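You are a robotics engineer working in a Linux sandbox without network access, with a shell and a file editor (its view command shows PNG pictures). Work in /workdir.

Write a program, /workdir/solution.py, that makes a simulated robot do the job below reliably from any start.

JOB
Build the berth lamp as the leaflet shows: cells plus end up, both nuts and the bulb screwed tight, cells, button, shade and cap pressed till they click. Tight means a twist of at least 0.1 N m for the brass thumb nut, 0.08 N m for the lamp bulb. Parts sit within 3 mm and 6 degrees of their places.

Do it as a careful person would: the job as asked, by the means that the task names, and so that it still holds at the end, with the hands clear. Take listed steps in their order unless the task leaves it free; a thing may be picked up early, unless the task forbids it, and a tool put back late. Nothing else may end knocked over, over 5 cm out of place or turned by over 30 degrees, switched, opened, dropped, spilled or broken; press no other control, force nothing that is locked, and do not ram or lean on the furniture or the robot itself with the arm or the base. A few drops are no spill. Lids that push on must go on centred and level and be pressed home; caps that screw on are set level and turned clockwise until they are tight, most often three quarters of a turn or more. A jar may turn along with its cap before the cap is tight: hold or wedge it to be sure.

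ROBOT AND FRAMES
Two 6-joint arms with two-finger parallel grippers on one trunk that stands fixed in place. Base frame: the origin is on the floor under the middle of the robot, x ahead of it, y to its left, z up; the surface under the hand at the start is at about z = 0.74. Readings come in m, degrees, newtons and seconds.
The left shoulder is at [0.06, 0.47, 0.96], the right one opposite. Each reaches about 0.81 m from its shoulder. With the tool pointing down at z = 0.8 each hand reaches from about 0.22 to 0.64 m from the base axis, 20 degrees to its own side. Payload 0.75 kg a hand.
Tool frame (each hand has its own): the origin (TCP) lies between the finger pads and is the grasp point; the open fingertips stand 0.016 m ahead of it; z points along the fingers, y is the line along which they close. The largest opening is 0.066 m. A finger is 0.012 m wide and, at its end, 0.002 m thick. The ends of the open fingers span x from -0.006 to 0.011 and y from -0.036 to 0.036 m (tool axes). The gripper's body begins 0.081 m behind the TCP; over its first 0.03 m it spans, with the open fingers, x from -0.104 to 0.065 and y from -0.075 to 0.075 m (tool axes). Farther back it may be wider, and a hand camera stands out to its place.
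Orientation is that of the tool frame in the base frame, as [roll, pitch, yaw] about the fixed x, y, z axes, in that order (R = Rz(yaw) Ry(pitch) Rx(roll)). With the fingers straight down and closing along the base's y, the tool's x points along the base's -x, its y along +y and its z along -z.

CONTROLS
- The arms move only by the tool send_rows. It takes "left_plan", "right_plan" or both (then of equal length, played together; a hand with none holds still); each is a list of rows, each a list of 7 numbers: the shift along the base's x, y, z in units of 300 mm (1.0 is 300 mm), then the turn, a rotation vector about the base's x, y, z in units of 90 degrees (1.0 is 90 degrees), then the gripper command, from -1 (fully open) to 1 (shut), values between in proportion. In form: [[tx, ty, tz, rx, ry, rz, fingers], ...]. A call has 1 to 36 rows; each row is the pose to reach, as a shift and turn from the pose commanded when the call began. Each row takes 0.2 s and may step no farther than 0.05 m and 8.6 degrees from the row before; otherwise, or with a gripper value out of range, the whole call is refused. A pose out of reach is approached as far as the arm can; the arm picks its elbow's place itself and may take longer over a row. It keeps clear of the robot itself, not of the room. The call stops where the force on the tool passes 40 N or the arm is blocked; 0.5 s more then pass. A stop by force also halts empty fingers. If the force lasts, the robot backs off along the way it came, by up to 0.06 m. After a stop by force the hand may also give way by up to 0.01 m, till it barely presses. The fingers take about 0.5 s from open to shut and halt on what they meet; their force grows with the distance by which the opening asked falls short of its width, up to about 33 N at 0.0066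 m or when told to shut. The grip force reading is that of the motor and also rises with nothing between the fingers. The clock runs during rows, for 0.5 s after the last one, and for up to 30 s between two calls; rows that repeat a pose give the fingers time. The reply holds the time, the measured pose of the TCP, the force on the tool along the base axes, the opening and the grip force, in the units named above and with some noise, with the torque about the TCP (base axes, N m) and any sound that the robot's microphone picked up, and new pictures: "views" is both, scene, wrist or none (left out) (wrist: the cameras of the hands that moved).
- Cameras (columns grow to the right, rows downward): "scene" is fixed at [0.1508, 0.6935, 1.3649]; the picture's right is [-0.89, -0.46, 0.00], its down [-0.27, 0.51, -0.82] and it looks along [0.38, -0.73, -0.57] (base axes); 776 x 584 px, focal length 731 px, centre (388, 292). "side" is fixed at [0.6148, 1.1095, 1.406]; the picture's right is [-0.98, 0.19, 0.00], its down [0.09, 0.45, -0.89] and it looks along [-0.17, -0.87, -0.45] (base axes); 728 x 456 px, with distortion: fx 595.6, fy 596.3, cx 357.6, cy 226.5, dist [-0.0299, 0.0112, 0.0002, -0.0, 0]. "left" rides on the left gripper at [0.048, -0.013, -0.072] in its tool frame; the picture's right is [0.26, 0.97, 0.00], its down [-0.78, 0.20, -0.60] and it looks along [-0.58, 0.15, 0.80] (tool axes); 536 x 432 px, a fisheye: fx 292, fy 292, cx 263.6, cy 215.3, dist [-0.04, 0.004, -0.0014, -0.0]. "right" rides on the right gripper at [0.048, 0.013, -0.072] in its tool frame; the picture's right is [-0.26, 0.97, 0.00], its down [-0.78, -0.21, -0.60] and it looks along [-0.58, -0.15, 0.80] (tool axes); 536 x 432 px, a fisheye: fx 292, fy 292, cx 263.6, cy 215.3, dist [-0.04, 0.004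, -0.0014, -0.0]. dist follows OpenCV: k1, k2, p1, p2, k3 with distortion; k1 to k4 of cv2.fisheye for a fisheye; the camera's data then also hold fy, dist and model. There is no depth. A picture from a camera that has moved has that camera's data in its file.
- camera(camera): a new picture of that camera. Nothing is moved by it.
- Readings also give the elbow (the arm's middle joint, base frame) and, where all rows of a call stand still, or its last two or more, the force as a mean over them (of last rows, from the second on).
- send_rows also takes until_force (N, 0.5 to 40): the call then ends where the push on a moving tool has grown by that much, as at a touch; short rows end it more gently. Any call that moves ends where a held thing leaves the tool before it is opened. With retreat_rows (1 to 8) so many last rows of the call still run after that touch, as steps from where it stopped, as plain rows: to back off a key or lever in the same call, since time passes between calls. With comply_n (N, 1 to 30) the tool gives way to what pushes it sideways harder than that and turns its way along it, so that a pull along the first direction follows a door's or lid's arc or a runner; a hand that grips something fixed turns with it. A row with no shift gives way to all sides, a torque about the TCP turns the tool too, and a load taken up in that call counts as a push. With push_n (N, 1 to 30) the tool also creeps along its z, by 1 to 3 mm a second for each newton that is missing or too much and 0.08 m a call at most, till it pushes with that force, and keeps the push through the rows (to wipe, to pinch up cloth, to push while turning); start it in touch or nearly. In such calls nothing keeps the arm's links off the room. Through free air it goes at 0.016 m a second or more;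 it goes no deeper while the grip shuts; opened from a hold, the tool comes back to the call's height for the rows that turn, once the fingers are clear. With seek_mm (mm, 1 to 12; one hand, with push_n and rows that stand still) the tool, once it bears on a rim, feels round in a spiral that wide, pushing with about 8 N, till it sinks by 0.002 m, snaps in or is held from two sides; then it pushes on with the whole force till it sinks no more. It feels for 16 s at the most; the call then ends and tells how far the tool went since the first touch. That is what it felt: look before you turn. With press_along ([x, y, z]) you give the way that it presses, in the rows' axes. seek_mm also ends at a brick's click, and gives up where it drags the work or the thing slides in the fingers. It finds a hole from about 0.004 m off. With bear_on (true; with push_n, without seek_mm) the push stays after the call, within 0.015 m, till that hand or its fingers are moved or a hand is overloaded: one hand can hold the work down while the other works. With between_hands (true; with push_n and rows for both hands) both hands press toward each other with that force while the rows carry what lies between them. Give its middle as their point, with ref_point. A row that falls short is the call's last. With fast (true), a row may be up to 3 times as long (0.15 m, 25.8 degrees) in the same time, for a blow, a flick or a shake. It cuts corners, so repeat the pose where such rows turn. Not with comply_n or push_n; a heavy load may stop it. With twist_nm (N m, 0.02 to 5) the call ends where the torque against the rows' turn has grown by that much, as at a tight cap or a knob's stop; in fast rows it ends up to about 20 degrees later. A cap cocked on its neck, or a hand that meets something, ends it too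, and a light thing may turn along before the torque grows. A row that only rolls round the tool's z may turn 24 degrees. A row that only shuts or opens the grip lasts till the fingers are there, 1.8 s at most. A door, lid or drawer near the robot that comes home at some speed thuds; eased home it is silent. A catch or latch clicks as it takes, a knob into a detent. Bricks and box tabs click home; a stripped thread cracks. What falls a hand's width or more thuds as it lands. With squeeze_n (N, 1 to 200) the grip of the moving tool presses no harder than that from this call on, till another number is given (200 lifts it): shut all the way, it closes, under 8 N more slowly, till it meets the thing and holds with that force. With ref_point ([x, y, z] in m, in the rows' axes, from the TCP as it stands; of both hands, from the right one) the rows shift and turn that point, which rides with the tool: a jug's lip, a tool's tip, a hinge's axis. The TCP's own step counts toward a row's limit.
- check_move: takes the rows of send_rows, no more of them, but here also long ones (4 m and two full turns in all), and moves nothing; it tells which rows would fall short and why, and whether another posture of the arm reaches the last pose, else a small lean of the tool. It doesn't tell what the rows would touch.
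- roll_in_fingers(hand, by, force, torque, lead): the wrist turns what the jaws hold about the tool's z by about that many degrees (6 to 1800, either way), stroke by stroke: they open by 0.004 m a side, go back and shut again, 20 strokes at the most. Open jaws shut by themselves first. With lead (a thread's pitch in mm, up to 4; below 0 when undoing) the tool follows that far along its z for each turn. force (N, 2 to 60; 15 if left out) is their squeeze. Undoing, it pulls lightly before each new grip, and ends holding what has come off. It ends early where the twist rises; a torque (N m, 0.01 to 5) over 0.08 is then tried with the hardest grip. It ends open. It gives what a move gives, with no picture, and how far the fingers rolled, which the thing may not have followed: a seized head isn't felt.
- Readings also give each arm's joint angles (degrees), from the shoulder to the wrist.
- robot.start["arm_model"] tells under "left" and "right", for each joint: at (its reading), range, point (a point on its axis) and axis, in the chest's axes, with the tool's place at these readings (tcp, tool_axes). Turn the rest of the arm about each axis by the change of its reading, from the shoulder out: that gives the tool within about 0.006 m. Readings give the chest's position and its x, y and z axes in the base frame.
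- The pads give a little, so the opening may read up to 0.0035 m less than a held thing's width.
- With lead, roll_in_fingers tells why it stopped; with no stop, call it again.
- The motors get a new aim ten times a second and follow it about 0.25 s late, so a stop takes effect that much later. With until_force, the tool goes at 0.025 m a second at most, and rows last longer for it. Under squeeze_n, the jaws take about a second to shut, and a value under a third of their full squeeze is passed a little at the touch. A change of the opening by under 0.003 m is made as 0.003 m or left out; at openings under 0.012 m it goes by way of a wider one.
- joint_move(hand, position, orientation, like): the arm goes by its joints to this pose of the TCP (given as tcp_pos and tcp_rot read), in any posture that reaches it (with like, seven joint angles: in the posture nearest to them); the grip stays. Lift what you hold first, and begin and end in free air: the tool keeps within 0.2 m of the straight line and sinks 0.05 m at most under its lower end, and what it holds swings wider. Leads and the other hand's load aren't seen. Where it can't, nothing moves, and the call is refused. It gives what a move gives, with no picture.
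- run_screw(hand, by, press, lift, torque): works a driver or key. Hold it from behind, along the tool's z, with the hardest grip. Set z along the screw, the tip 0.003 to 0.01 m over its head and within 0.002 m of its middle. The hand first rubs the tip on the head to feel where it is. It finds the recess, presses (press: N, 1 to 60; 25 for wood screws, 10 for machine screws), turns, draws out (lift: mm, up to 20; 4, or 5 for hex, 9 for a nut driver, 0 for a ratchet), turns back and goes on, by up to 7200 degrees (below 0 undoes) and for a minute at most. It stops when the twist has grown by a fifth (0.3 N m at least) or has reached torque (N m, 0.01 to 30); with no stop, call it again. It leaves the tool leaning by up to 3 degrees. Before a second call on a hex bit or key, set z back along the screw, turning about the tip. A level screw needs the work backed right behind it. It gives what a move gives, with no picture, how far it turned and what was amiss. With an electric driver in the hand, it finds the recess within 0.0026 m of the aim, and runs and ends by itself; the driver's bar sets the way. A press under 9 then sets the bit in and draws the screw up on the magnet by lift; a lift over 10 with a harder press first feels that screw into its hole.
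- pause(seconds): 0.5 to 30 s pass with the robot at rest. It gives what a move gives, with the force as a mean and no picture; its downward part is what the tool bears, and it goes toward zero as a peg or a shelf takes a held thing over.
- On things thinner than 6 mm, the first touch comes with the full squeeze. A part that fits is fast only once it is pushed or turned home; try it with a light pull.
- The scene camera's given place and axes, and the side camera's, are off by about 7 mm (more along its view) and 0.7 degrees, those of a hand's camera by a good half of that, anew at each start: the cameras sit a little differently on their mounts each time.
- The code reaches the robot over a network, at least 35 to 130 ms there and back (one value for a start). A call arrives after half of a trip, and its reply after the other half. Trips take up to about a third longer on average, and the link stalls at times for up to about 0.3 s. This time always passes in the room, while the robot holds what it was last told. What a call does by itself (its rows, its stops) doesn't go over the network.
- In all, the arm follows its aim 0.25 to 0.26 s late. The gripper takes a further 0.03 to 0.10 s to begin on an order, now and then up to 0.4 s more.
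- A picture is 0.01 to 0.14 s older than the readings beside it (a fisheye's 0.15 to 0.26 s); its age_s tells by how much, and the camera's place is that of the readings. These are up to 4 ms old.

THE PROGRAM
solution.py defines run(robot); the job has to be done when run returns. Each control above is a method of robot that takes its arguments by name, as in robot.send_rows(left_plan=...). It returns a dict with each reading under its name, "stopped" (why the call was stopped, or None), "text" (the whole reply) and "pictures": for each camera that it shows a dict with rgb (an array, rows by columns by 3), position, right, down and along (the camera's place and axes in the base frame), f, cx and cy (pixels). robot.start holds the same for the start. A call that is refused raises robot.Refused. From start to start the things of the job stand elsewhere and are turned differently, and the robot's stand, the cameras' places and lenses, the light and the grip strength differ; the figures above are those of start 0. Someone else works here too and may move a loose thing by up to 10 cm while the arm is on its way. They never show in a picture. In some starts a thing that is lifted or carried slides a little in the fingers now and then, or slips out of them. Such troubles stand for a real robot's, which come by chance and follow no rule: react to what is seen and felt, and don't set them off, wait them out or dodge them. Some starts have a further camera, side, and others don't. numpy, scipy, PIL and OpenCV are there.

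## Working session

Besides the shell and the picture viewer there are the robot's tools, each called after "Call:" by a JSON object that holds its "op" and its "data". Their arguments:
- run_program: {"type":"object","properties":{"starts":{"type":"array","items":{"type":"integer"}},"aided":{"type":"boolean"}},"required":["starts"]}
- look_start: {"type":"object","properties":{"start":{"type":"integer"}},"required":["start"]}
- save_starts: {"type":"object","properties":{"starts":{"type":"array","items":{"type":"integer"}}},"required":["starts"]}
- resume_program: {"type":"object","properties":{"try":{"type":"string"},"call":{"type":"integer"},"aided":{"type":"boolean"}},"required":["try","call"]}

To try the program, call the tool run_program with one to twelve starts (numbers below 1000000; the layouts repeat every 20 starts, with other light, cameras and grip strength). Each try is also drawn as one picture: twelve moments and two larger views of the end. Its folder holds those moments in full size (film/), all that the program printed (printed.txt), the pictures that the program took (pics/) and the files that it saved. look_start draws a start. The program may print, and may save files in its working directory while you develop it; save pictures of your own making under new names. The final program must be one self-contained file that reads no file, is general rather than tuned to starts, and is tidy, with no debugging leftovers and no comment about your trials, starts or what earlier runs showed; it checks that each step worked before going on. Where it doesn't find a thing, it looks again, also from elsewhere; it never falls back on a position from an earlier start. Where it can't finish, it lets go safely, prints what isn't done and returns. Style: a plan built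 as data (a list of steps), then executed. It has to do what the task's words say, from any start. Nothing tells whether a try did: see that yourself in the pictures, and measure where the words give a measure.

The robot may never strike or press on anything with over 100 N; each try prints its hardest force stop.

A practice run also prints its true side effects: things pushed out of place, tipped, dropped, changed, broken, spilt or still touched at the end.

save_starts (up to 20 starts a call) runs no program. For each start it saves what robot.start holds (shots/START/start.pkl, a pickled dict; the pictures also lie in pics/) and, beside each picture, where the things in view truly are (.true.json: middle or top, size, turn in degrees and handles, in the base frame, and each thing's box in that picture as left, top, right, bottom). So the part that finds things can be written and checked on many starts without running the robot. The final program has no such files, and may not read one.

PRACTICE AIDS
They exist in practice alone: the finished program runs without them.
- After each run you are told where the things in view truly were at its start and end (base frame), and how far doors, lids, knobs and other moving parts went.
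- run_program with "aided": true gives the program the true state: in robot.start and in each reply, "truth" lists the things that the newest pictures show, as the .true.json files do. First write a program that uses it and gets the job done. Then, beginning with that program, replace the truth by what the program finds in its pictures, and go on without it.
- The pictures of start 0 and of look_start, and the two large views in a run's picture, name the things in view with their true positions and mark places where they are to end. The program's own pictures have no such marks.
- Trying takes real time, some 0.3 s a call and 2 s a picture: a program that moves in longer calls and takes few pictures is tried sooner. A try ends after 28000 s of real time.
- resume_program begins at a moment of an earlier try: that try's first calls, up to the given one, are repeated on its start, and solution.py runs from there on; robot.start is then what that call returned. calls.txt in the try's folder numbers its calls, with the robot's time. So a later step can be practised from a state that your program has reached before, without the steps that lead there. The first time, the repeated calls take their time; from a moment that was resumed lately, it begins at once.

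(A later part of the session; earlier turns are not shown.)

```bash
cd /workdir; cat src/c_view.py src/palette.py
```

```text
# ---------------------------------------------------------------- pictures

def colour_features(rgb):
    """Red and blue against green, and brightness against the board's grey, all as logarithms."""
    logs = np.log(np.maximum(rgb, 0) + 0.06)
    return np.stack([logs[..., 0] - logs[..., 1], logs[..., 2] - logs[..., 1], logs.max(-1)], -1)


def palette_table():
    """How well each of 64 by 64 by 64 white-balanced colours suits each material, and then its absence (0 to 1)."""
    levels = (np.arange(64, dtype=np.float32) / 44) ** 2
    features = colour_features(np.stack(np.meshgrid(levels, levels, levels, indexing='ij'), -1).reshape(-1, 3))
    odds = np.zeros((ANY + 1, len(features)), np.float32)
    for colour, middle, scatter in PALETTE:
        away = (((features - np.float32(middle)) / np.float32(scatter)) ** 2).sum(1)
        np.maximum(odds[colour], 1 / (1 + (away / 7) ** 3), out=odds[colour])
    odds[ANY] = 1
    return np.vstack([odds, 1 - odds])


ODDS, ALL_BUT = palette_table(), ANY + 1


class View:
    """One picture with its lens and the camera's pose."""

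    def __init__(self, picture, grey=None):
        self.rgb = np.asarray(picture['rgb'], np.float32)
        self.size = np.array(self.rgb.shape[1::-1])
        self.focal = np.array([picture['f'], picture.get('fy', picture['f'])])
        self.middle = np.array([picture['cx'], picture['cy']])
        self.fisheye = picture.get('model') == 'fisheye'
        self.bend = np.asarray(picture.get('dist', [0, 0]), float)[:4 if self.fisheye else 2]
        axes = np.array([picture['right'], picture['down'], picture['along']]).T
        self.pose = pose(picture['position'], Rotation.from_matrix(axes).as_matrix())
        self.riders = []
        self.balance(np.array([1, 1.03, 1]) * (135 if self.fisheye else 112) if grey is None else grey)

    def balance(self, grey):
        self.grey = np.asarray(grey, np.float32)
        self.image = cv2.GaussianBlur(self.rgb, (0, 0), 0.6) / self.grey
        levels = np.minimum(np.sqrt(self.image) * 44 + 0.5, 63).astype(np.int32)
        self.codes = levels[..., 0] << 12 | levels[..., 1] << 6 | levels[..., 2]

    def grid(self, pitch):
        pixels = np.mgrid[pitch // 2:self.size[0]:pitch, pitch // 2:self.size[1]:pitch].reshape(2, -1).T
        return pixels[self.shows(pixels)]

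    def rebalance(self, bodies):
        """Sets the white balance by where the board's top and the table should show."""
        pixels = self.grid(14)
        colours = self.cast(bodies, pixels)[1]
        greys = self.rgb[pixels[:, 1], pixels[:, 0]] / np.where((colours == MAT)[:, None], MAT_TO_GREY, 1) + 1
        away = np.abs(colour_features(greys / self.grey) * [1, 1, 0.25]).max(1)
        usable = np.isin(colours, (GREY, MAT)) & (away < 0.15)
        if usable.sum() > 20:
            greys = greys[usable]
            self.balance(np.median(greys / greys[:, 1:2], 0) * np.median(greys[:, 1]))

    @property
    def eye(self):
        return self.pose[:3, 3]

    def stretch(self, r):
        return 1 + sum(k * r ** (2 * i + 2) for i, k in enumerate(self.bend))

    def project(self, points):
        local = apply(inverse(self.pose), points)
        off = np.hypot(local[..., 0], local[..., 1]) + 1e-12
        angle = np.minimum(np.arctan2(off, local[..., 2]), 1.4 if self.fisheye else 1.0)
        r = angle if self.fisheye else np.tan(angle)
        return local[..., :2] * (r * self.stretch(r) / off)[..., None] * self.focal + self.middle

    def rays(self, pixels):
        flat = (np.asarray(pixels, float) - self.middle) / self.focal
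        r = seen = np.linalg.norm(flat, axis=-1, keepdims=True) + 1e-12
        for _ in range(6):
            r = seen / self.stretch(r)
        angle = r if self.fisheye else np.arctan(r)
        return np.concatenate([flat / seen * np.sin(angle), np.cos(angle)], -1) @ self.pose[:3, :3].T

    def on_level(self, pixels, z):
        """Where the rays of these pixels pass the height z."""
        rays = self.rays(pixels)
        return self.eye + rays * ((z - self.eye[2]) / np.minimum(rays[..., 2:], -1e-3))

    def shows(self, pixels, margin=3):
        inside = ((pixels >= margin) & (pixels <= self.size - 1 - margin)).all(-1)
        if self.fisheye:
            inside &= np.linalg.norm(pixels - self.middle, axis=-1) < 1.05 * self.focal[0] - margin
        return inside

    def suits(self, pixels, colours):
        """How well the picture suits these materials at these pixels."""
        x, y = (np.clip(np.rint(pixels[..., k]), 0, self.size[k] - 1).astype(int) for k in (0, 1))
        return ODDS[colours, self.codes[y, x]]

    def cast(self, bodies, pixels):
        riders = [Body(rider.solids, self.pose @ rider.pose) for rider in self.riders]
        return cast(list(bodies) + riders, self.eye, self.rays(pixels))


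class Outline:
    """The edges of some bodies that a view should show, and the materials on their two sides."""

    SIDE = 1.3

    def __init__(self, view, bodies, others=(), spacing=6.0):
        self.view, self.bodies = view, bodies
        found = []
        for number, body in enumerate(bodies):
            eye = apply(inverse(body.pose), view.eye)
            nearest = max(min(norm(s.centre - eye) for s in body.solids), 0.05)
            p, t, keep, solid = solid_edges(body.solids, eye, max(spacing * nearest / view.focal[0], 1.2 * MM))
            found.append((apply(body.pose, p[keep]), t[keep] @ body.pose[:3, :3].T, np.full(keep.sum(), number),
                          solid[keep]))
        points, tangents, owner, solid = (np.concatenate(column) for column in zip(*found))
        pixels = view.project(points)
        along = view.project(points + 1e-4 * tangents) - pixels
        keep = view.shows(pixels, 4)
        points, pixels, owner, solid = points[keep], pixels[keep], owner[keep], solid[keep]
        normals = unit(along[keep]) @ np.array([[0, 1], [-1, 0]])
        distance = np.linalg.norm(points - view.eye, axis=1)
        sides = np.concatenate([pixels - self.SIDE * normals, pixels + self.SIDE * normals])
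        depth, colour, upward, met, which = (a.reshape(2, -1) for a in view.cast([*bodies, *others], sides))
        behind = depth > distance - 1.5 * MM - 4 * distance / view.focal[0]
        own = (which == solid) & (met == owner)
        seen = own.any(0) & (own | behind).all(0) & behind.any(0) & ~((colour == ANY) & (met >= 0)).any(0)
        colour = np.where(met < 0, ALL_BUT + colour[::-1], colour)
        rise = np.where(colour[0] == colour[1], np.round(upward[1] - upward[0]), 0)
        keep = seen & ((colour[0] != colour[1]) | (rise != 0))
        self.owner, self.normals = owner[keep], normals[keep]
        self.colours, self.rise = colour[:, keep], np.sign(rise[keep])
        self.local = points[keep]
        for number, body in enumerate(bodies):
            self.local[self.owner == number] = apply(inverse(body.pose), self.local[self.owner == number])

    def keep(self, index):
        self.owner, self.normals, self.rise = self.owner[index], self.normals[index], self.rise[index]
        self.local, self.colours = self.local[index], self.colours[:, index]

    def points(self):
        poses = np.array([body.pose for body in self.bodies])[self.owner]
        return np.einsum('nij,nj->ni', poses[:, :3, :3], self.local) + poses[:, :3, 3]

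    def linearise(self, movers):
        """The edge pixels, and how they move (x, y by 6 numbers a mover) as the movers are nudged."""
        points = self.points()
        pixels = self.view.project(points)
        slope = np.stack([self.view.project(points + 1e-5 * axis) - pixels for axis in np.eye(3)], -1) / 1e-5
        rates = np.zeros((len(points), 2, 6 * len(movers)))
        for k, mover in enumerate(movers):
            share = -np.ones(len(points)) if mover is self.view else np.array(
                [body is mover for body in self.bodies], float)[self.owner]
            lever = (points - mover.pose[:3, 3])[:, None]
            rates[:, :, 6 * k:6 * k + 6] = share[:, None, None] * np.concatenate([slope, np.cross(lever, slope)], -1)
        return pixels, rates

    def agreement(self, pixels, side):
        """How well the materials beside these pixels suit the edges."""
        before = self.view.suits(pixels - side * self.normals, self.colours[0])
        return before * self.view.suits(pixels + side * self.normals, self.colours[1])

    def search(self, pixels, reach):
        """Looks across each edge for the step between its materials: its offset and a trust in it."""
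        steps = np.arange(-reach - 2, reach + 2.01, 0.5)
        line = (pixels + steps[:, None, None] * self.normals).astype(np.float32)
        rgb = cv2.remap(self.view.image, line[..., 0], line[..., 1], cv2.INTER_LINEAR, borderMode=cv2.BORDER_REPLICATE)
        change = rgb[5:-3] - rgb[3:-5]
        slope = np.linalg.norm(change, axis=-1)
        contrast = slope / (0.15 + rgb[4:-4].max(-1))
        suits = self.view.suits(line[:-8], self.colours[0]) * self.view.suits(line[8:], self.colours[1])
        suits = suits * (change.sum(-1) * self.rise >= 0)
        peak = (slope >= np.roll(slope, 1, 0)) & (slope >= np.roll(slope, -1, 0))
        peak[[0, -1]] = False
        trust = peak * suits * contrast ** 2 / (contrast ** 2 + 0.06 ** 2)
        best = (trust * np.sqrt(contrast) / (1 + (steps[4:-4, None] / reach) ** 2)).argmax(0)
        best, column = np.clip(best, 1, len(slope) - 2), np.arange(len(pixels))
        a, b, c = (slope[best + k, column] for k in (-1, 0, 1))
        fine = np.clip(0.5 * (a - c) / np.minimum(a - 2 * b + c, -1e-6), -0.5, 0.5)
        return steps[4:-4][best] + 0.5 * fine, trust[best, column]


class Fit:
    """Nudges cameras and bodies till the bodies' edges lie on the pictures' edges.

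    free maps each view or body that may move to the covariance of its pose.
    """

    EDGE_NOISE = 1.2

    def __init__(self, views, bodies, free, others=(), spacing=6.0):
        self.views, self.bodies, self.others, self.spacing = views, bodies, others, spacing
        self.movers = list(free)
        self.first = [mover.pose.copy() for mover in self.movers]
        self.prior = np.zeros((6 * len(free),) * 2)
        for k, covariance in enumerate(free.values()):
            self.prior[6 * k:6 * k + 6, 6 * k:6 * k + 6] = covariance + 1e-12 * np.eye(6)
        self.evidence = np.zeros_like(self.prior)
        self.hits, self.edges = np.zeros(len(bodies)), np.zeros(len(bodies))

    def outlines(self):
        outlines = [Outline(view, self.bodies, self.others, self.spacing) for view in self.views]
        return [outline for outline in outlines if len(outline.owner)]

    def offset(self):
        return np.concatenate([difference(m.pose, T) for m, T in zip(self.movers, self.first)])

    def nudge(self, step):
        for k, mover in enumerate(self.movers):
            mover.pose = nudged(mover.pose, step[6 * k:6 * k + 6])

    def undo(self):
        for mover, T in zip(self.movers, self.first):
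            mover.pose = T

    def roughly(self, draws=700, rounds=5):
        """Draws poses from the prior, and again around the best ones, by the materials alone."""
        random = np.random.default_rng(1)
        samples = []
        for outline in self.outlines():
            outline.keep(random.permutation(np.flatnonzero(outline.rise == 0))[:250])
            samples.append((outline, *outline.linearise(self.movers)))
        if not sum(len(pixels) for _, pixels, _ in samples):
            return self
        root = np.linalg.cholesky(self.prior)
        elite = np.zeros((1, len(root)))
        for k in range(rounds):
            width = 1.2 * 0.5 ** k
            trials = elite[random.integers(len(elite), size=draws)] + width * random.normal(size=(draws, len(root)))
            trials = np.vstack([elite, trials])
            score = -0.3 * (trials ** 2).sum(1)
            for outline, pixels, rates in samples:
                moved = pixels + np.einsum('nij,mj->mni', rates @ root, trials, optimize=True)
                score += sum(outline.agreement(moved, side).sum(1) for side in (2, 2 + 8 * width / 1.2))
            elite = trials[np.argsort(-score)[:12]]
        self.nudge(root @ elite[0])
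        return self

    def finely(self, reaches=(8, 5, 3, 2)):
        for k, reach in enumerate(reaches):
            if k % 2 == 0 or k == len(reaches) - 1:
                outlines = self.outlines()
            found = []
            for outline in outlines:
                pixels, rates = outline.linearise(self.movers)
                found.append((np.einsum('ni,nij->nj', outline.normals, rates), *outline.search(pixels, reach),
                              outline.owner))
            if not found:
                return self
            rows, offsets, trust, owner = map(np.concatenate, zip(*found))
            step, information = np.zeros(len(self.prior)), np.linalg.inv(self.prior)
            for scale in np.geomspace(reach, max(0.22 * reach, 0.5), 6):
                weight = trust / (1 + ((offsets - rows @ step) / scale) ** 2) ** 2
                self.evidence = (rows.T * weight) @ rows / self.EDGE_NOISE ** 2
                pull = (rows.T * weight) @ offsets / self.EDGE_NOISE ** 2 - information @ self.offset()
                step = np.linalg.solve(self.evidence + information, pull)
            self.nudge(step)
        good = (trust > 0.25) & (np.abs(offsets - rows @ step) < 1.0)
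        self.hits = np.bincount(owner, good, len(self.bodies))
        self.edges = np.bincount(owner, minlength=len(self.bodies))
        return self

    @property
    def share(self):
        """The share of the edges that the pictures confirm."""
        return self.hits.sum() / max(self.edges.sum(), 10)

    def covariance(self, mover):
        k = 6 * self.movers.index(mover)
        return np.linalg.inv(self.evidence + np.linalg.inv(self.prior))[k:k + 6, k:k + 6]
MAT_TO_GREY = np.array([0.64, 0.79, 0.62])
PALETTE = [
    (GREY, (-0.00, -0.00, -0.32), (0.031, 0.039, 0.24)),
    (GREY, (-0.00, 0.00, 0.06), (0.031, 0.039, 0.24)),
    (MAT, (-0.17, -0.22, -0.53), (0.031, 0.039, 0.24)),
    (MAT, (-0.19, -0.22, -0.16), (0.031, 0.039, 0.24)),
    (WOOD, (0.23, -0.51, -0.54), (0.070, 0.150, 0.27)),
    (WOOD, (0.25, -0.45, 0.13), (0.035, 0.047, 0.24)),
    (WOOD, (0.21, -0.36, 0.17), (0.034, 0.057, 0.24)),
    (BLUE, (-0.40, 0.47, -0.43), (0.105, 0.070, 0.27)),
    (BLUE, (-0.33, 0.44, 0.23), (0.075, 0.055, 0.24)),
    (BLUE, (-0.46, 0.53, 0.26), (0.057, 0.042, 0.24)),
    (GREEN, (-0.52, -0.43, -0.19), (0.171, 0.096, 0.28)),
    (GREEN, (-0.92, -0.56, -0.08), (0.055, 0.039, 0.24)),
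    (GREEN, (-0.77, -0.50, -0.15), (0.073, 0.039, 0.24)),
    (WHITE, (-0.05, -0.17, -0.19), (0.076, 0.041, 0.24)),
    (WHITE, (0.04, -0.08, 0.16), (0.031, 0.039, 0.24)),
    (WHITE, (0.03, -0.04, 0.57), (0.031, 0.039, 0.24)),
    (CREAM, (0.05, -0.23, -0.02), (0.031, 0.044, 0.39)),
    (CREAM, (0.05, -0.16, 0.53), (0.031, 0.039, 0.24)),
    (BRASS, (-0.20, -0.11, -0.85), (0.135, 0.161, 0.24)),
    (BRASS, (0.08, -0.52, -0.67), (0.073, 0.271, 0.24)),
    (BRASS, (0.21, -0.70, -0.11), (0.063, 0.217, 0.47)),
    (DARK, (-0.01, -0.11, -1.63), (0.083, 0.102, 0.48)),
    (DARK, (0.01, -0.08, -1.46), (0.044, 0.053, 0.24)),
    (STEEL, (0.01, -0.15, -0.63), (0.065, 0.050, 0.25)),
    (STEEL, (0.04, -0.09, -0.13), (0.031, 0.050, 0.24)),
]
```

```bash
cd /workdir; cat src/d_arm.py
```

```text
# ---------------------------------------------------------------- arms

class Failed(Exception):
    """A step did not work this time."""


UPPER_ARM, ELBOW_OFFSET = np.hypot(0.05955, 0.3), np.arctan2(0.05955, 0.3)
FOREARM, HAND_LENGTH = 0.3, 0.19974
STIFFNESS = np.array([139, 230, 375, 49, 120, 15])
LIFT = np.eye(6)[1]
FULL_GAP = 0.066


def gravity_load(q):
    """The torque of the arm's weight on each joint."""
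    _, lift, elbow, roll, bend, _ = np.moveaxis(q, -1, 0)
    sine, cosine = np.sin(lift + elbow), np.cos(lift + elbow)
    at_elbow = 4.2 * sine + 0.9 * (np.cos(bend) * sine + np.sin(bend) * np.cos(roll) * cosine)
    return np.stack([0 * lift, 6.7 * np.sin(lift + ELBOW_OFFSET) + at_elbow, at_elbow,
                     -0.9 * np.sin(bend) * np.sin(roll) * sine,
                     0.9 * (np.sin(bend) * cosine + np.cos(bend) * np.cos(roll) * sine), 0 * lift], -1)


class Chain:
    """An arm's geometry as its motors read it."""

    def __init__(self, shoulder):
        self.shoulder = np.asarray(shoulder, float)
        self.signs = np.where([1, 0, 0, 1, 0, 1], -np.sign(shoulder[1]), 1)

    def forward(self, q):
        a = np.moveaxis(q * self.signs, -1, 0)
        base = about(2, a[0])
        upper, fore = base @ about(1, a[1] + ELBOW_OFFSET), base @ about(1, a[1] + a[2])
        hand = fore @ about(2, a[3]) @ about(1, a[4]) @ about(2, a[5])
        return pose(self.shoulder + (UPPER_ARM * upper + FOREARM * fore + HAND_LENGTH * hand)[..., 2], hand)

    def backward(self, T):
        """The posture for a tool pose; out of reach, the arm is stretched."""
        x, y, z = np.moveaxis(T[..., :3, 3] - HAND_LENGTH * T[..., :3, 2] - self.shoulder, -1, 0)
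        cosine = (x * x + y * y + z * z - UPPER_ARM ** 2 - FOREARM ** 2) / (2 * UPPER_ARM * FOREARM)
        elbow, swing = np.arccos(np.clip(cosine, -1, 1)), np.arctan2(y, x)
        lift = np.arctan2(np.hypot(x, y), z) - np.arctan2(FOREARM * np.sin(elbow), UPPER_ARM + FOREARM * np.cos(elbow))
        M = np.swapaxes(about(2, swing) @ about(1, lift + elbow), -1, -2) @ T[..., :3, :3]
        return self.signs * np.stack([swing, lift - ELBOW_OFFSET, elbow + ELBOW_OFFSET,
                                      np.arctan2(M[..., 1, 2], M[..., 0, 2]), np.arccos(np.clip(M[..., 2, 2], -1, 1)),
                                      np.arctan2(M[..., 2, 1], -M[..., 2, 0])], -1)

    def rates(self, q, point=(0, 0, 0)):
        """How a point of the tool shifts, and how the tool turns, as each joint turns."""
        poses = self.forward(q + 1e-6 * np.eye(7, 6, -1)) @ pose(point)
        return np.array([difference(T, poses[0]) for T in poses[1:]]).T / 1e-6


def strain(q):
    """A cost of postures that grows toward the joints' limits and the arm's dead points."""
    low, high = np.array([[-100, -60, 30, -115, 16, -168], [130, 67.5, 150, 115, 120, 168]]) * DEG
    margin = np.minimum(q - low, high - q) / (np.array([20, 12, 25, 70, 30, 60]) * DEG)
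    return np.where(margin.min(-1) < 0, np.inf, (np.maximum(1 - margin, 0) ** 2).sum(-1))


class Calibration:
    """A Kalman filter that learns from the hand camera's fitted poses where the tool truly is."""

    OFFSET, SAG, BASE, MOUNT, LOCAL = (slice(6 * k, 6 * k + 6) for k in range(5))
    ROUGHNESS = spread(0.5, 0.12)

    def __init__(self, chain, mount, mount_covariance):
        self.chain, self.first_mount = chain, mount
        self.state = np.zeros(30)
        self.covariance = block_diag(np.diag((np.array([0.7, 0.7, 0.7, 2.5, 2.5, 2.5]) * DEG) ** 2),
                                     np.diag((np.array([0, 0.06, 0.12, 0.6, 0.6, 0]) * DEG) ** 2),
                                     spread(9, [0.3, 0.3, 0.7]), mount_covariance, self.ROUGHNESS)
        self.last = None

    def base(self, state):
        middle = pose([0.45, 0, TABLE_Z])
        return nudged(middle, state[self.BASE]) @ inverse(middle)

    def tool(self, q, state=None):
        state = self.state if state is None else state
        true = q + state[self.OFFSET] + state[self.SAG] * gravity_load(q)
        return nudged(self.base(state) @ self.chain.forward(true), state[self.LOCAL])

    def mount(self, state=None):
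        return nudged(self.first_mount, (self.state if state is None else state)[self.MOUNT])

    def posture(self, T):
        true = self.chain.backward(inverse(self.base(self.state)) @ nudged(T, -self.state[self.LOCAL]))
        q = true - self.state[self.OFFSET]
        return q - self.state[self.SAG] * gravity_load(q)

    def forget(self, kept):
        fade = np.ones(len(self.state))
        fade[self.LOCAL] = kept
        self.state, self.covariance = self.state * fade, self.covariance * np.outer(fade, fade)
        self.covariance[self.LOCAL, self.LOCAL] += (1 - kept ** 2) * self.ROUGHNESS

    def expect(self, q):
        """The camera's pose in this posture, and its covariance."""
        if self.last is not None:
            self.forget(0.97 * np.exp(-norm(q - self.last)))
        poses = [self.tool(q, s) @ self.mount(s) for s in self.state + 1e-6 * np.eye(31, 30, -1)]
        self.last, self.expected = q, poses[0]
        self.rates = np.array([difference(T, poses[0]) for T in poses[1:]]).T / 1e-6
        return poses[0], self.rates @ self.covariance @ self.rates.T

    def learn(self, camera, covariance):
        prior = self.rates @ self.covariance @ self.rates.T
        gain = self.covariance @ self.rates.T @ np.linalg.inv(prior)
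        self.state = self.state + gain @ difference(camera, self.expected)
        self.covariance = self.covariance - gain @ (prior - covariance) @ gain.T


class Friction:
    """The joints sag, and stick till their aim leads them by some angle. This learns by how much."""

    SAG = np.array([0, 0.18, 0.06, 0.1, 0.1, 0]) * DEG
    SCATTER = np.array([0.07, 0.17, 0.2, 0.1, 0.18, 0.12]) * DEG

    def __init__(self):
        self.state = np.array([[0, lead] for lead in (0.2, 1.25, 0.55, 0.17, 0.3, 0.22)]) * DEG
        self.covariance = np.array([np.diag([0.2 * DEG, 0.3 * lead]) ** 2 for lead in self.state[:, 1]])

    def aim(self, q, directions=0):
        bias, lead = self.state.T
        return q - self.SAG * gravity_load(q) + bias + directions * lead

    def learn(self, aim, q, directions):
        """Takes where the joints stopped under this aim, coming from these directions."""
        surprise = aim - self.aim(q, directions)
        for j in np.flatnonzero(directions):
            rate, P = np.array([1, directions[j]]), self.covariance[j]
            variance = rate @ P @ rate + self.SCATTER[j] ** 2
            gain = P @ rate / max(variance, surprise[j] ** 2 / 4)
            self.state[j] += gain * surprise[j]
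            self.covariance[j] = P - np.outer(gain, rate @ P) + np.diag([0.3, 0.15]) ** 2 * self.SCATTER[j] ** 2


class Arm:
    """Moves one arm to true poses."""

    def __init__(self, robot, side):
        self.robot, self.side = robot, side
        self.chain = Chain(np.add(robot.start['arm_model'][side]['point'][1], robot.start['chest position']).round(3))
        self.friction = Friction()
        self.read(robot.start)
        mount = inverse(self.chain.forward(self.q)) @ View(robot.start['pictures'][side]).pose
        self.calibration = Calibration(self.chain, mount, spread(3.5, 0.35))
        self.aim, self.aim_known, self.grip = self.friction.aim(self.q), False, -1.0
        self.held = self.in_hand = self.grey = None

    def read(self, reply):
        self.reply = reply
        reading = lambda name: np.array(reply[f'{self.side}_{name}'], float)
        q = np.delete(reading('joint angles'), 2) * DEG
        T = pose(reading('tcp_pos'), Rotation.from_euler('xyz', reading('tcp_rot'), degrees=True).as_matrix())
        weights = 1 / np.repeat([0.1 * MM, 0.05 * DEG], 3)
        rows = np.vstack([self.chain.rates(q) * weights[:, None], np.eye(6) / (0.04 * DEG)])
        self.q = q + np.linalg.lstsq(rows, np.r_[weights * difference(T, self.chain.forward(q)), np.zeros(6)], None)[0]
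        self.gap = float(reading('finger_gap'))

    @property
    def tool(self):
        return self.calibration.tool(self.q)

    def posture(self, T):
        return self.calibration.posture(T)

    def call(self, control, **arguments):
        self.read(getattr(self.robot, control)(**arguments))
        if self.held:
            self.held.pose = self.tool @ self.in_hand
        return self.reply

    def lose_aim(self):
        """After a call that has moved the aim by itself."""
        self.aim, self.aim_known = self.q, False

    def regain_aim(self):
        """Gives the motors a known aim again; for free air only."""
        if not self.aim_known:
            self.aim, self.aim_known = self.friction.aim(self.q), True
            T = self.chain.forward(self.aim)
            self.call('joint_move', hand=self.side, position=T[:3, 3].tolist(),
                      orientation=Rotation.from_matrix(T[:3, :3]).as_euler('xyz', degrees=True).tolist(),
                      like=np.insert(self.aim / DEG, 2, 0).tolist())

    def send(self, aims, **options):
        """Plays these joint aims, one a row, with more rows where a step is too long. Tells whether all were played."""
        poses, steps = [self.chain.forward(self.aim)], []
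        for before, aim in zip([self.aim, *aims], aims):
            step = difference(self.chain.forward(aim), poses[-1])
            count = int(max(norm(step[:3]) / 0.046, norm(step[3:]) / (8 * DEG))) + 1
            steps += [before + (aim - before) * k / count for k in range(1, count + 1)]
            poses += [self.chain.forward(q) for q in steps[-count:]]
        for first in range(0, len(steps), 36):
            rows = [[*difference(T, poses[first]) / np.repeat([0.3, 90 * DEG], 3), self.grip]
                    for T in poses[first + 1:first + 37]]
            self.call('send_rows', **{self.side + '_plan': np.array(rows).tolist()}, views='none', **options)
            self.aim = steps[first + len(rows) - 1]
            if self.reply['stopped'] or 'out of reach' in self.reply['text']:
                self.lose_aim()
                return False
        return True

    def aims(self, postures):
        """The aims that lead each moving joint through these postures, and the joints' last directions."""
        directions, turned, aims = np.zeros(6), self.q, []
        for q in postures:
            moving = np.abs(q - turned) > 0.02 * DEG
            directions, turned = np.where(moving, np.sign(q - turned), directions), np.where(moving, q, turned)
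            aims.append(self.friction.aim(q, directions))
        return aims, directions

    def follow(self, postures, free=True):
        """Goes through these postures and lets the joints rest; in free air that teaches their friction."""
        before = self.q
        aims, directions = self.aims(postures)
        if not self.send(aims + aims[-1:] * 2 + [self.friction.aim(postures[-1])]):
            raise Failed(f'the {self.side} arm was stopped on its way')
        if free and self.aim_known:
            moved = (self.q - before) * directions > 0.05 * DEG
            self.friction.learn(aims[-1], self.q, directions * (moved | (np.abs(postures[-1] - before) > 0.5 * DEG)))

    def line(self, T, pace):
        """The postures along the straight way to T, pace metres apart."""
        start = self.tool
        step = difference(T, start)
        count = int(max(norm(step[:3]) / pace, norm(step[3:]) / (6 * DEG))) + 1
        return list(self.posture(np.array([nudged(start, step * k / count) for k in range(1, count + 1)])))

    def go(self, T, pace=0.015, free=True):
        self.follow(self.line(T, pace), free)

    def exerting(self, force, point):
        """What the aim needs more for a point of the tool to exert this force."""
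        return self.chain.rates(self.q, point)[:3].T @ force / STIFFNESS

    def lowered(self, point, z):
        """The posture in which the shoulder alone has brought a point of the tool to the height z."""
        q = self.q
        for _ in range(3):
            q = q + LIFT * (z - apply(self.calibration.tool(q), point)[2]) / self.chain.rates(q, point)[2, 1]
        return q

    def take_aim(self, T, point, slack, tilt, height, tries=12):
        """Hovers so that lowering the shoulder alone would bring a point of the tool to its place at pose T.

        Sticking joints move by jumps, so each try turns only those that are worth the risk.
        Tells whether that came within slack (mm) and tilt (degrees).
        """
        goal, scale = T @ pose(point), np.array([slack, slack, 0.2, tilt, tilt, tilt]) * np.repeat([MM, DEG], 3)
        for attempt in range(tries + 1):
            landing = self.lowered(point, goal[2, 3])
            error = difference(goal, self.calibration.tool(landing) @ pose(point)) / scale
            if max(norm(error[:2]), norm(error[3:5]), abs(error[5])) < 1 or attempt == tries:
                return attempt < tries
            rates = self.chain.rates(landing, point) / scale[:, None]
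            rates = rates - np.outer(rates[:, 1], rates[2] / rates[2, 1])
            risks = 0.5 * ((rates * Friction.SCATTER) ** 2).sum(0) + 0.05
            options = []
            for chosen in list(itertools.product((0, 1), (0,), *[(0, 1)] * 4))[1:]:
                used = rates * chosen
                step = np.linalg.solve(used.T @ used + np.eye(6) / (4 * DEG) ** 2, used.T @ error)
                options.append((norm(error - rates @ step) ** 2 + risks @ chosen, step))
            q = self.q + min(options, key=lambda option: option[0])[1]
            too_high = apply(self.calibration.tool(q), point)[2] - goal[2, 3] - height
            if abs(too_high) > 0.3 * height:
                q = q - LIFT * too_high / self.chain.rates(q, point)[2, 1]
            self.follow([q])

    def open(self, gap):
        self.grip = 1 - 2 * min(gap, FULL_GAP) / FULL_GAP
        self.send([self.aim] * 2)

    def shut(self, squeeze=200):
        self.grip = 1.0
        self.send([self.aim], squeeze_n=squeeze)
```

```bash
cd /workdir; cat src/e_bench.py src/f_plan.py
```

```text
# ---------------------------------------------------------------- what is where

def sliding(shift, angle):
    """The covariance of a thing that can only slide and turn on a level top."""
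    return spread([shift, shift, 0.05], [0.03, 0.03, angle])


class Part(Body):
    def __init__(self, kind, at):
        super().__init__(kind.solids, at)
        self.kind, self.seat = kind, None

    @property
    def middle(self):
        return apply(self.pose, self.kind.middle)

    @property
    def tilt(self):
        return angle_between(self.pose[:3, 2], EZ)


class Evidence:
    """How much better each pixel of a view suits each material than what the known bodies would show there."""

    PITCH = 4

    def __init__(self, view, bodies):
        self.view, self.bodies = view, bodies
        columns, rows = -(-view.size // self.PITCH)
        pixels = np.mgrid[:rows, :columns][::-1].reshape(2, -1).T * self.PITCH + (self.PITCH - 1) / 2
        expected = np.where(view.shows(pixels), view.cast(bodies, pixels)[1], ANY).reshape(rows, columns)
        self.usual = np.zeros(view.codes.shape, np.float32)
        for colour in np.unique(expected):
            near = cv2.resize(np.uint8(expected == colour), None, fx=self.PITCH, fy=self.PITCH, interpolation=0)
            near = cv2.dilate(near, np.ones((5, 5)))[:view.size[1], :view.size[0]]
            np.maximum(self.usual, near * ODDS[colour][view.codes], out=self.usual)
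        self.unknown = cv2.resize(np.uint8(expected == ANY), view.codes.shape[::-1], interpolation=0) > 0

    def weigh(self, pixels, colours):
        x, y = (np.clip(np.rint(pixels[..., k]), 0, self.view.size[k] - 1).astype(int) for k in (0, 1))
        odds = (ODDS[colours, self.view.codes[y, x]] + 0.25) / (self.usual[y, x] + 0.12)
        return np.where(self.unknown[y, x], 0, np.log(odds))

    def blobs(self, kind):
        """The middles of unexplained patches that have the kind's colour and about its size, the likeliest first."""
        odd = np.uint8((ODDS[kind.colour][self.view.codes] > 0.4) & (self.usual < 0.3))
        odd = cv2.morphologyEx(cv2.morphologyEx(odd, cv2.MORPH_CLOSE, np.ones((3, 3))), cv2.MORPH_OPEN, np.ones((2, 2)))
        _, _, stats, middles = cv2.connectedComponentsWithStats(odd)
        places = self.view.on_level(middles[1:], TABLE_Z + kind.middle[2] / 2 + 6 * MM)
        radius = self.view.focal[0] * kind.reach / np.linalg.norm(places - self.view.eye, axis=1)
        size = stats[1:, cv2.CC_STAT_AREA] / radius ** 2
        order = np.argsort(np.abs(np.log(size / 1.5)))
        return [middles[1 + k] for k in order if 0.12 < size[k] < 9 and stats[1 + k, cv2.CC_STAT_AREA] > 12]

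    def patch(self, part):
        """Evenly spread pixels that the part would cover, its materials there, the pixels' pitch and the share in view."""
        radius = 1.2 * self.view.focal[0] * part.kind.reach / norm(part.middle - self.view.eye)
        pixels = self.view.project(part.middle) + np.mgrid[-16:17, -16:17].reshape(2, -1).T * radius / 16
        depth, colours = cast([part], self.view.eye, self.view.rays(pixels))[:2]
        covered = np.isfinite(depth)
        seen = covered & self.view.shows(pixels)
        seen[seen] = depth[seen] < self.view.cast(self.bodies, pixels[seen])[0] + 2 * MM
        return pixels[seen], colours[seen], radius / 16, seen.sum() / max(covered.sum(), 1)

    def support(self, part):
        """The evidence for the part: its sum over the pixels, its mean, and the share of the part in view."""
        pixels, colours, pitch, share = self.patch(part)
        total = self.weigh(pixels, colours).sum()
        return total * pitch ** 2, total / max(len(pixels), 1), share

    def slide(self, part):
        """Shifts the part along the table to where the evidence for it is greatest, and gives that evidence."""
        pixels, colours, pitch, _ = self.patch(part)
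        shifts = np.mgrid[-7:8, -7:8].reshape(2, -1).T * pitch
        totals = self.weigh(pixels + shifts[:, None], colours).sum(1) - 0.01 * np.linalg.norm(shifts, axis=1)
        place = self.view.on_level(self.view.project(part.middle) + shifts[totals.argmax()], part.middle[2])
        part.pose = shifted(part.pose, place - part.middle)
        return totals.max() * pitch ** 2


class Bench:
    """The arms, and all that is known of the things on the table."""

    def __init__(self, robot):
        self.robot = robot
        self.arms = [Arm(robot, side) for side in ('left', 'right')]
        self.table, self.platform = Body(TABLE, pose([0.7, 0, TABLE_Z])), Body(PLATFORM, pose())
        self.board, self.parts, self.foot_doubt = None, [], sliding(3, 3)

    def all_of(self, kind):
        return [part for part in self.parts if part.kind is kind]

    @property
    def foot(self):
        return next(iter(self.all_of(FOOT)), None)

    def ground(self):
        return [self.table, self.platform] + ([self.board] if self.board else [])

    def hand(self, arm):
        return Body(PALM + fingers(arm.gap), arm.tool)

    def others(self, arm, *apart):
        """What an arm's camera may see, apart from these bodies and what the arm holds."""
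        hands = [self.hand(other) for other in self.arms if other is not arm]
        return [body for body in self.ground() + self.parts + hands if body not in apart and body is not arm.held]

    def floor(self, point):
        """The height of the table or the board under a point."""
        on_board = self.board and (np.abs(apply(inverse(self.board.pose), point)[:2]) < BOARD_SIZE / 2).all()
        return BOARD_Z if on_board else TABLE_Z

    def near_edge(self, part):
        corners = part.middle + part.kind.reach * np.array([EX + EY, EX - EY, -EX + EY, -EX - EY])
        return len({self.floor(corner) for corner in corners}) > 1

    def move_foot(self, to):
        """The parts on the lamp go with the foot."""
        self.foot.pose = to
        for part in self.parts:
            if part.seat is not None:
                part.pose = to @ part.seat

    def picture(self, arm):
        view = View(self.robot.camera(camera=arm.side)['pictures'][arm.side], arm.grey)
        from_camera = inverse(arm.calibration.mount())
        view.pose, view.doubt = arm.calibration.expect(arm.q)
        view.arm, view.riders = arm, [Body(fingers(arm.gap), from_camera)]
        if arm.held:
            view.riders.append(Body(arm.held.solids, from_camera @ arm.in_hand))
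        view.rebalance(self.others(arm))
        arm.grey = view.grey
        return view

    def find_mount(self, arm):
        """Finds where the hand's camera truly sits, by the fingers at two openings in its pictures."""
        mount, covariance = arm.calibration.mount(), spread(4, 0.35)
        for gap in (0.02, FULL_GAP):
            arm.open(gap)
            view = self.picture(arm)
            view.pose, view.riders = mount, []
            fit = Fit([view], [Body(fingers(arm.gap), pose())], {view: covariance}).roughly(2000).finely()
            mount, covariance = view.pose, fit.covariance(view) + spread(0.3, 0.02)
        arm.calibration = Calibration(arm.chain, mount, covariance)

    def register(self, view, board_doubt=None):
        """Corrects the view's pose, its arm and the foot by the board and the foot in the picture."""
        arm, foot = view.arm, self.foot
        free = {view: view.doubt, self.board: sliding(0.01, 0.001) if board_doubt is None else board_doubt}
        if foot and foot is not arm.held:
            free[foot] = self.foot_doubt + sliding(0.2, 0.2)
        bodies = list(free)[1:]
        fit = Fit([view], bodies, free, self.others(arm, *bodies))
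        if max(np.trace(doubt[:3, :3]) for doubt in free.values()) > (3 * MM) ** 2:
            fit.roughly()
        if fit.finely().hits.sum() < 25 or fit.share < 0.2:
            fit.undo()
            return fit
        arm.calibration.learn(view.pose, fit.covariance(view))
        if foot in free:
            self.foot_doubt = fit.covariance(foot)
            self.move_foot(foot.pose)
        if arm.held:
            arm.held.pose = arm.tool @ arm.in_hand
        return fit

    def look(self, arm):
        view = self.picture(arm)
        self.register(view)
        return view

    def refit(self, part, views, shift=2.0):
        """Fits a resting part to these views; by the board's edge it may lean."""
        rise, lean = (5, 10) if self.near_edge(part) else (0.5, 1)
        doubt = spread([shift, shift, rise], [lean, lean, 3 * shift])
        others = self.others(views[-1].arm, part)
        return Fit(views, [part], {part: doubt}, others, spacing=3.0).finely((5, 3, 2, 2))

    def guesses(self, kind, view, pixel):
        """The poses in which a part of this kind may rest behind a pixel."""
        for attitude in kind.attitudes(18):
            height = apply(kind.resting(attitude, 0, 0, 0), kind.middle)[2]
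            floor = TABLE_Z if kind is BOARD else self.floor(view.on_level(pixel, BOARD_Z + height))
            yield kind.resting(attitude, *view.on_level(pixel, floor + height)[:2], floor)
        if kind is CELL:
            for hole in RACK_HOLES:
                standing = self.board.pose @ pose(np.array([*hole, 3]) * MM)
                if norm(view.project(apply(standing, kind.middle)) - pixel) < 0.025 / norm(standing[:3, 3] - view.eye) * 300:
                    yield standing

    def identify(self, kind, evidence, pixel):
        """The part of this kind that best explains the surroundings of a pixel, if any does."""
        parts = [Part(kind, guess) for guess in self.guesses(kind, evidence.view, pixel)]
        order = np.argsort([-evidence.slide(part) for part in parts])
        best, most = None, 0
        for part in [parts[k] for k in order[:6]]:
            fit = self.refit(part, [evidence.view])
            total, mean, share = evidence.support(part)
            part.score = (total, mean, share, fit.share)
            if mean > 0.7 and share > 0.5 and fit.share > 0.25 and total * (0.5 + fit.share) > most:
                best, most = part, total * (0.5 + fit.share)
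        return best

    def within_bounds(self, point):
        x, y, _ = apply(inverse(self.board.pose), point)
        return point[0] > 0.2 and x < 0.19 and abs(y) < 0.5

    def missing(self):
        return [kind for k, kind in enumerate(STOCK) if STOCK[:k].count(kind) >= len(self.all_of(kind))]

    def take_stock(self, view):
        """Forgets the loose parts that a view shows gone, and adds the missing ones that it shows."""
        arm = view.arm
        loose = [part for part in self.parts if part.seat is None and part is not arm.held]
        evidence = Evidence(view, self.others(arm, *loose))
        for part in loose:
            _, mean, share = evidence.support(part)
            if share > 0.9 and mean < 0.3:
                self.parts.remove(part)
        evidence = None
        for kind in dict.fromkeys(self.missing()):
            evidence = evidence or Evidence(view, self.others(arm))
            pixels = [pixel for pixel in evidence.blobs(kind) if self.within_bounds(view.on_level(pixel, BOARD_Z + kind.middle[2]))]
            for pixel in pixels[:8]:
                part = self.identify(kind, evidence, pixel) if kind in self.missing() else None
                if part:
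                    self.parts.append(part)
                    evidence = Evidence(view, self.others(arm))

    def find_board(self, view):
        """Finds the board by its grey top, lying along the table's edge."""
        evidence = Evidence(view, self.others(view.arm))
        for pixel in evidence.blobs(BOARD)[:3]:
            board = Part(BOARD, pose(view.on_level(pixel, BOARD_Z)))
            for _ in range(2):
                evidence.slide(board)
            Fit([view], [board], {board: sliding(20, 3)}, [self.table]).roughly()
            self.board = board
            view.rebalance(self.others(view.arm))
            if self.register(view, sliding(12, 2)).share > 0.3:
                return
            self.board = None


# ---------------------------------------------------------------- room to move

TIP = np.array([3.5, 0, 16.3]) * MM
FINGER_SKIN = {sign: np.vstack([solids[0].skin(9 * MM), solids[1].skin(30 * MM)]) for sign, solids in FINGERS.items()}
PALM_SKIN = skin(PALM, 24 * MM)
AMPLE = 0.02


def hand_pose(point, yaw=0.0, lean=0.0, toward=0.0):
    """The tool pointing down with its camera at azimuth yaw + 180, then leaning its fingers toward an azimuth."""
    return pose(point, about(2, toward) @ about(1, -lean) @ about(2, yaw - toward) @ about(1, np.pi))


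def hand_skin(gap):
    """Points on the hand, and the margin that each should keep: the farther from the fingertips, the more."""
    points = np.vstack([*(FINGER_SKIN[sign] + sign * gap / 2 * EY for sign in FINGER_SKIN), PALM_SKIN])
    return points, 0.05 * (TIP[2] - points[:, 2])


def room(poses, points, margins, obstacles):
    """For each pose, how far these points stay from the obstacles beyond their margins, up to AMPLE.

    The obstacles are bodies, each with the distance that is to be kept from it on top of that.
    """
    placed = (poses[:, None, :3, :3] @ points[..., None])[..., 0] + poses[:, None, :3, 3]
    least = np.full(placed.shape[:2], AMPLE)
    for body, berth in obstacles:
        distance = body.distance(placed.reshape(-1, 3), AMPLE + berth + margins.max()).reshape(least.shape)
        least = np.minimum(least, distance - margins - berth)
    return least.min(1)


def crowding(clearance):
    """A cost that grows as the room shrinks, and steeply once it is used up."""
    return np.exp(-np.maximum(clearance, 0) / (2 * MM)) + (np.minimum(clearance, 0) / (0.7 * MM)) ** 2


def lean_of(poses):
    return np.arccos(np.clip(-poses[..., 2, 2], -1, 1))


class Choice:
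    """Tool poses in an array with a cost each. The room around one is reckoned only when it would be the best."""

    def __init__(self, arm, poses, costs, clearance):
        self.poses, self.clearance = poses, clearance
        self.costs = costs + strain(arm.posture(poses)) + strain(arm.posture(shifted(poses, 0.04 * EZ))) / 2
        self.costs[lean_of(poses) > 62 * DEG] = np.inf
        self.checked = ~np.isfinite(self.costs)

    def check(self, row):
        """Adds the crowding to the cheapest unchecked poses of a row; False if its best pose was checked already."""
        if self.checked[row, self.costs[row].argmin()]:
            return False
        columns = np.argsort(np.where(self.checked[row], np.inf, self.costs[row]))[:8]
        columns = columns[~self.checked[row, columns]]
        self.costs[row, columns] += crowding(self.clearance(row, self.poses[row, columns]))
        self.checked[row, columns] = True
        return True

    def best(self, row):
        return self.poses[row, self.costs[row].argmin()]


def cheapest(*choices):
    """The row whose best poses cost least together, and that cost."""
    while True:
        totals = sum(choice.costs.min(1) for choice in choices)
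        row = totals.argmin()
        if not any(choice.check(row) for choice in choices):
            return row, totals[row]


class Grip:
    """A way to hold a part: the tool's pose in the part's frame."""

    def __init__(self, at, width, cost):
        self.pose, self.width, self.cost = at, width, cost

    @property
    def opening(self):
        return min(self.width + 10 * MM, FULL_GAP)


def grips_of(kind):
    """Grips across the part from all slants; a part that tumbles may also be taken by its ends."""
    grips = []
    for (i, height), (j, depth) in itertools.product(enumerate(kind.heights), enumerate(kind.depths)):
        for slant in np.arange(-175, 181, 5) * DEG:
            at = pose(height * EZ, about(1, np.pi + slant)) @ pose(depth * EZ - TIP)
            grips.append(Grip(at, kind.width, 0.3 * i + 0.3 * j))
    if kind in (CELL, NUT, BUTTON):
        for sign in (1, -1):
            at = pose(kind.middle, about(0, sign * np.pi / 2)) @ pose(3.5 * MM * EZ - TIP)
            grips.append(Grip(at, kind.height, 1.0))
    return grips


def spun(T, count=24):
    """The pose turned about its own z in even steps, beginning with its x as upright as can be."""
    up = T[2, :3] if abs(T[2, 2]) < 0.9 else EX
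    return T @ pose(rotation=about(2, azimuth(up) + np.arange(count) * 2 * np.pi / count))


class Mover(Bench):
    """Plans the hands' poses and the ways between them."""

    def obstacles(self, arm, *apart):
        berths = {self.table: 0.3 * MM, self.board: 0.3 * MM, self.platform: 0.012}
        found = [(body, berths.get(body, 1.5 * MM if body in self.parts else 0.025)) for body in self.others(arm, *apart)]
        return found + ([(Body(SURROUNDINGS, self.board.pose), 0)] if self.board else [])

    def clearance(self, arm, poses, gap, *apart, rise=0.0):
        """The room that the hand has at these poses, and on its way up from them."""
        obstacles = self.obstacles(arm, *apart)
        steps = np.arange(0, rise + 1e-6, 0.015)
        return np.min([room(shifted(poses, step * EZ), *hand_skin(gap), obstacles) for step in steps], 0)

    def travel(self, arm, T):
        """Goes to a pose by the joints, raising the shoulder on the way as far as it takes to pass all things."""
        arm.regain_aim()
        goal = arm.posture(T)
        points, margins = hand_skin(arm.gap)
        if arm.held:
            points = np.vstack([points, apply(arm.in_hand, arm.held.kind.skin)])
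            margins = np.r_[margins, np.zeros(len(arm.held.kind.skin))]
        ways = []
        for rise in np.array([0, 4, 8, 14, 22, 32]) * DEG:
            corners, way = [arm.q, arm.q - rise * LIFT, goal - rise * LIFT, goal], [arm.q]
            for a, b in zip(corners, corners[1:]):
                count = int(np.ceil(np.abs((b - a) / [3.5, 3, 4, 7, 7, 7.5]).max() / DEG))
                way += [a + (b - a) * k / count for k in range(1, count + 1)] + [b] * int(rise > 0)
            clearance = room(arm.calibration.tool(np.array(way)), points, margins, self.obstacles(arm))
            steps = np.arange(len(way))
            wanted = np.minimum(clearance[0] + steps * 2 * MM, clearance[-1] + steps[::-1] * 2 * MM)
            ways.append(((clearance - np.minimum(wanted, 0.016)).min(), way))
            if ways[-1][0] > -3 * MM:
                break
        arm.follow(max(ways, key=lambda way: way[0])[1])

    def viewpoint(self, arm, point, axis=EZ, distance=0.05):
        """A pose with a point in plain view beyond the open fingers, seen aslant from above and from beside an axis."""
        angles = np.arange(0, 360, 20) * DEG
        yaw, lean, toward = (a.ravel() for a in np.meshgrid(angles, np.array([0, 15, 30, 42]) * DEG, angles))
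        poses = hand_pose(point, yaw, lean, toward) @ pose([0, 0, -distance])
        sight = unit(point - (poses @ arm.calibration.mount())[:, :3, 3])
        costs = (8 * (sight[:, 2] + 0.85)) ** 2 + 3 * (sight @ (axis * [1, 1, 0])) ** 2 + lean
        costs += 0.2 * np.abs(arm.posture(poses) - arm.q).max(1) - 0.3 * sight @ unit((self.board.place - point) * [1, 1, 0])
        choice = Choice(arm, poses[None], costs[None], lambda _, some: self.clearance(arm, some, FULL_GAP) - 0.01)
        if cheapest(choice)[1] > 30:
            raise Failed(f'the {arm.side} hand has no room to look from')
        return choice.best(0)

    def plan_move(self, arm, part, goals, costs=0.0, slant_cost=1.0):
        """The best grip to take a part to one of these poses: its cost, the grip, and the tool's pose to take it."""
        grips = grips_of(part.kind)
        holds = np.array([grip.pose for grip in grips])[:, None]
        spins = spun(part.pose)
        takes = spins @ holds
        if not part.kind.is_round:
            goals = goals[:1] @ inverse(part.pose) @ spins
        puts = goals @ holds
        clearance = lambda row, poses: self.clearance(arm, poses, grips[row].opening, part, rise=0.03)
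        take = Choice(arm, takes, np.array([[grip.cost] for grip in grips]) + lean_of(takes) ** 2
                      + (takes[..., 2, 1] / 0.25) ** 2, clearance)
        put = Choice(arm, puts, costs + slant_cost * lean_of(puts) ** 2 + (puts[..., 2, 1] / 0.25) ** 2, clearance)
        row, cost = cheapest(take, put)
        return cost, grips[row], take.best(row)

    def plan_put(self, arm, goals, costs=0.0):
        """The best of these poses for the part in hand, and its cost."""
        puts = (goals @ inverse(arm.in_hand))[None]
        put = Choice(arm, puts, costs + lean_of(puts) ** 2 + (puts[..., 2, 1] / 0.25) ** 2,
                     lambda _, poses: self.clearance(arm, poses, arm.gap + 10 * MM, rise=0.03))
        return cheapest(put)[1], put.best(0) @ arm.in_hand
```

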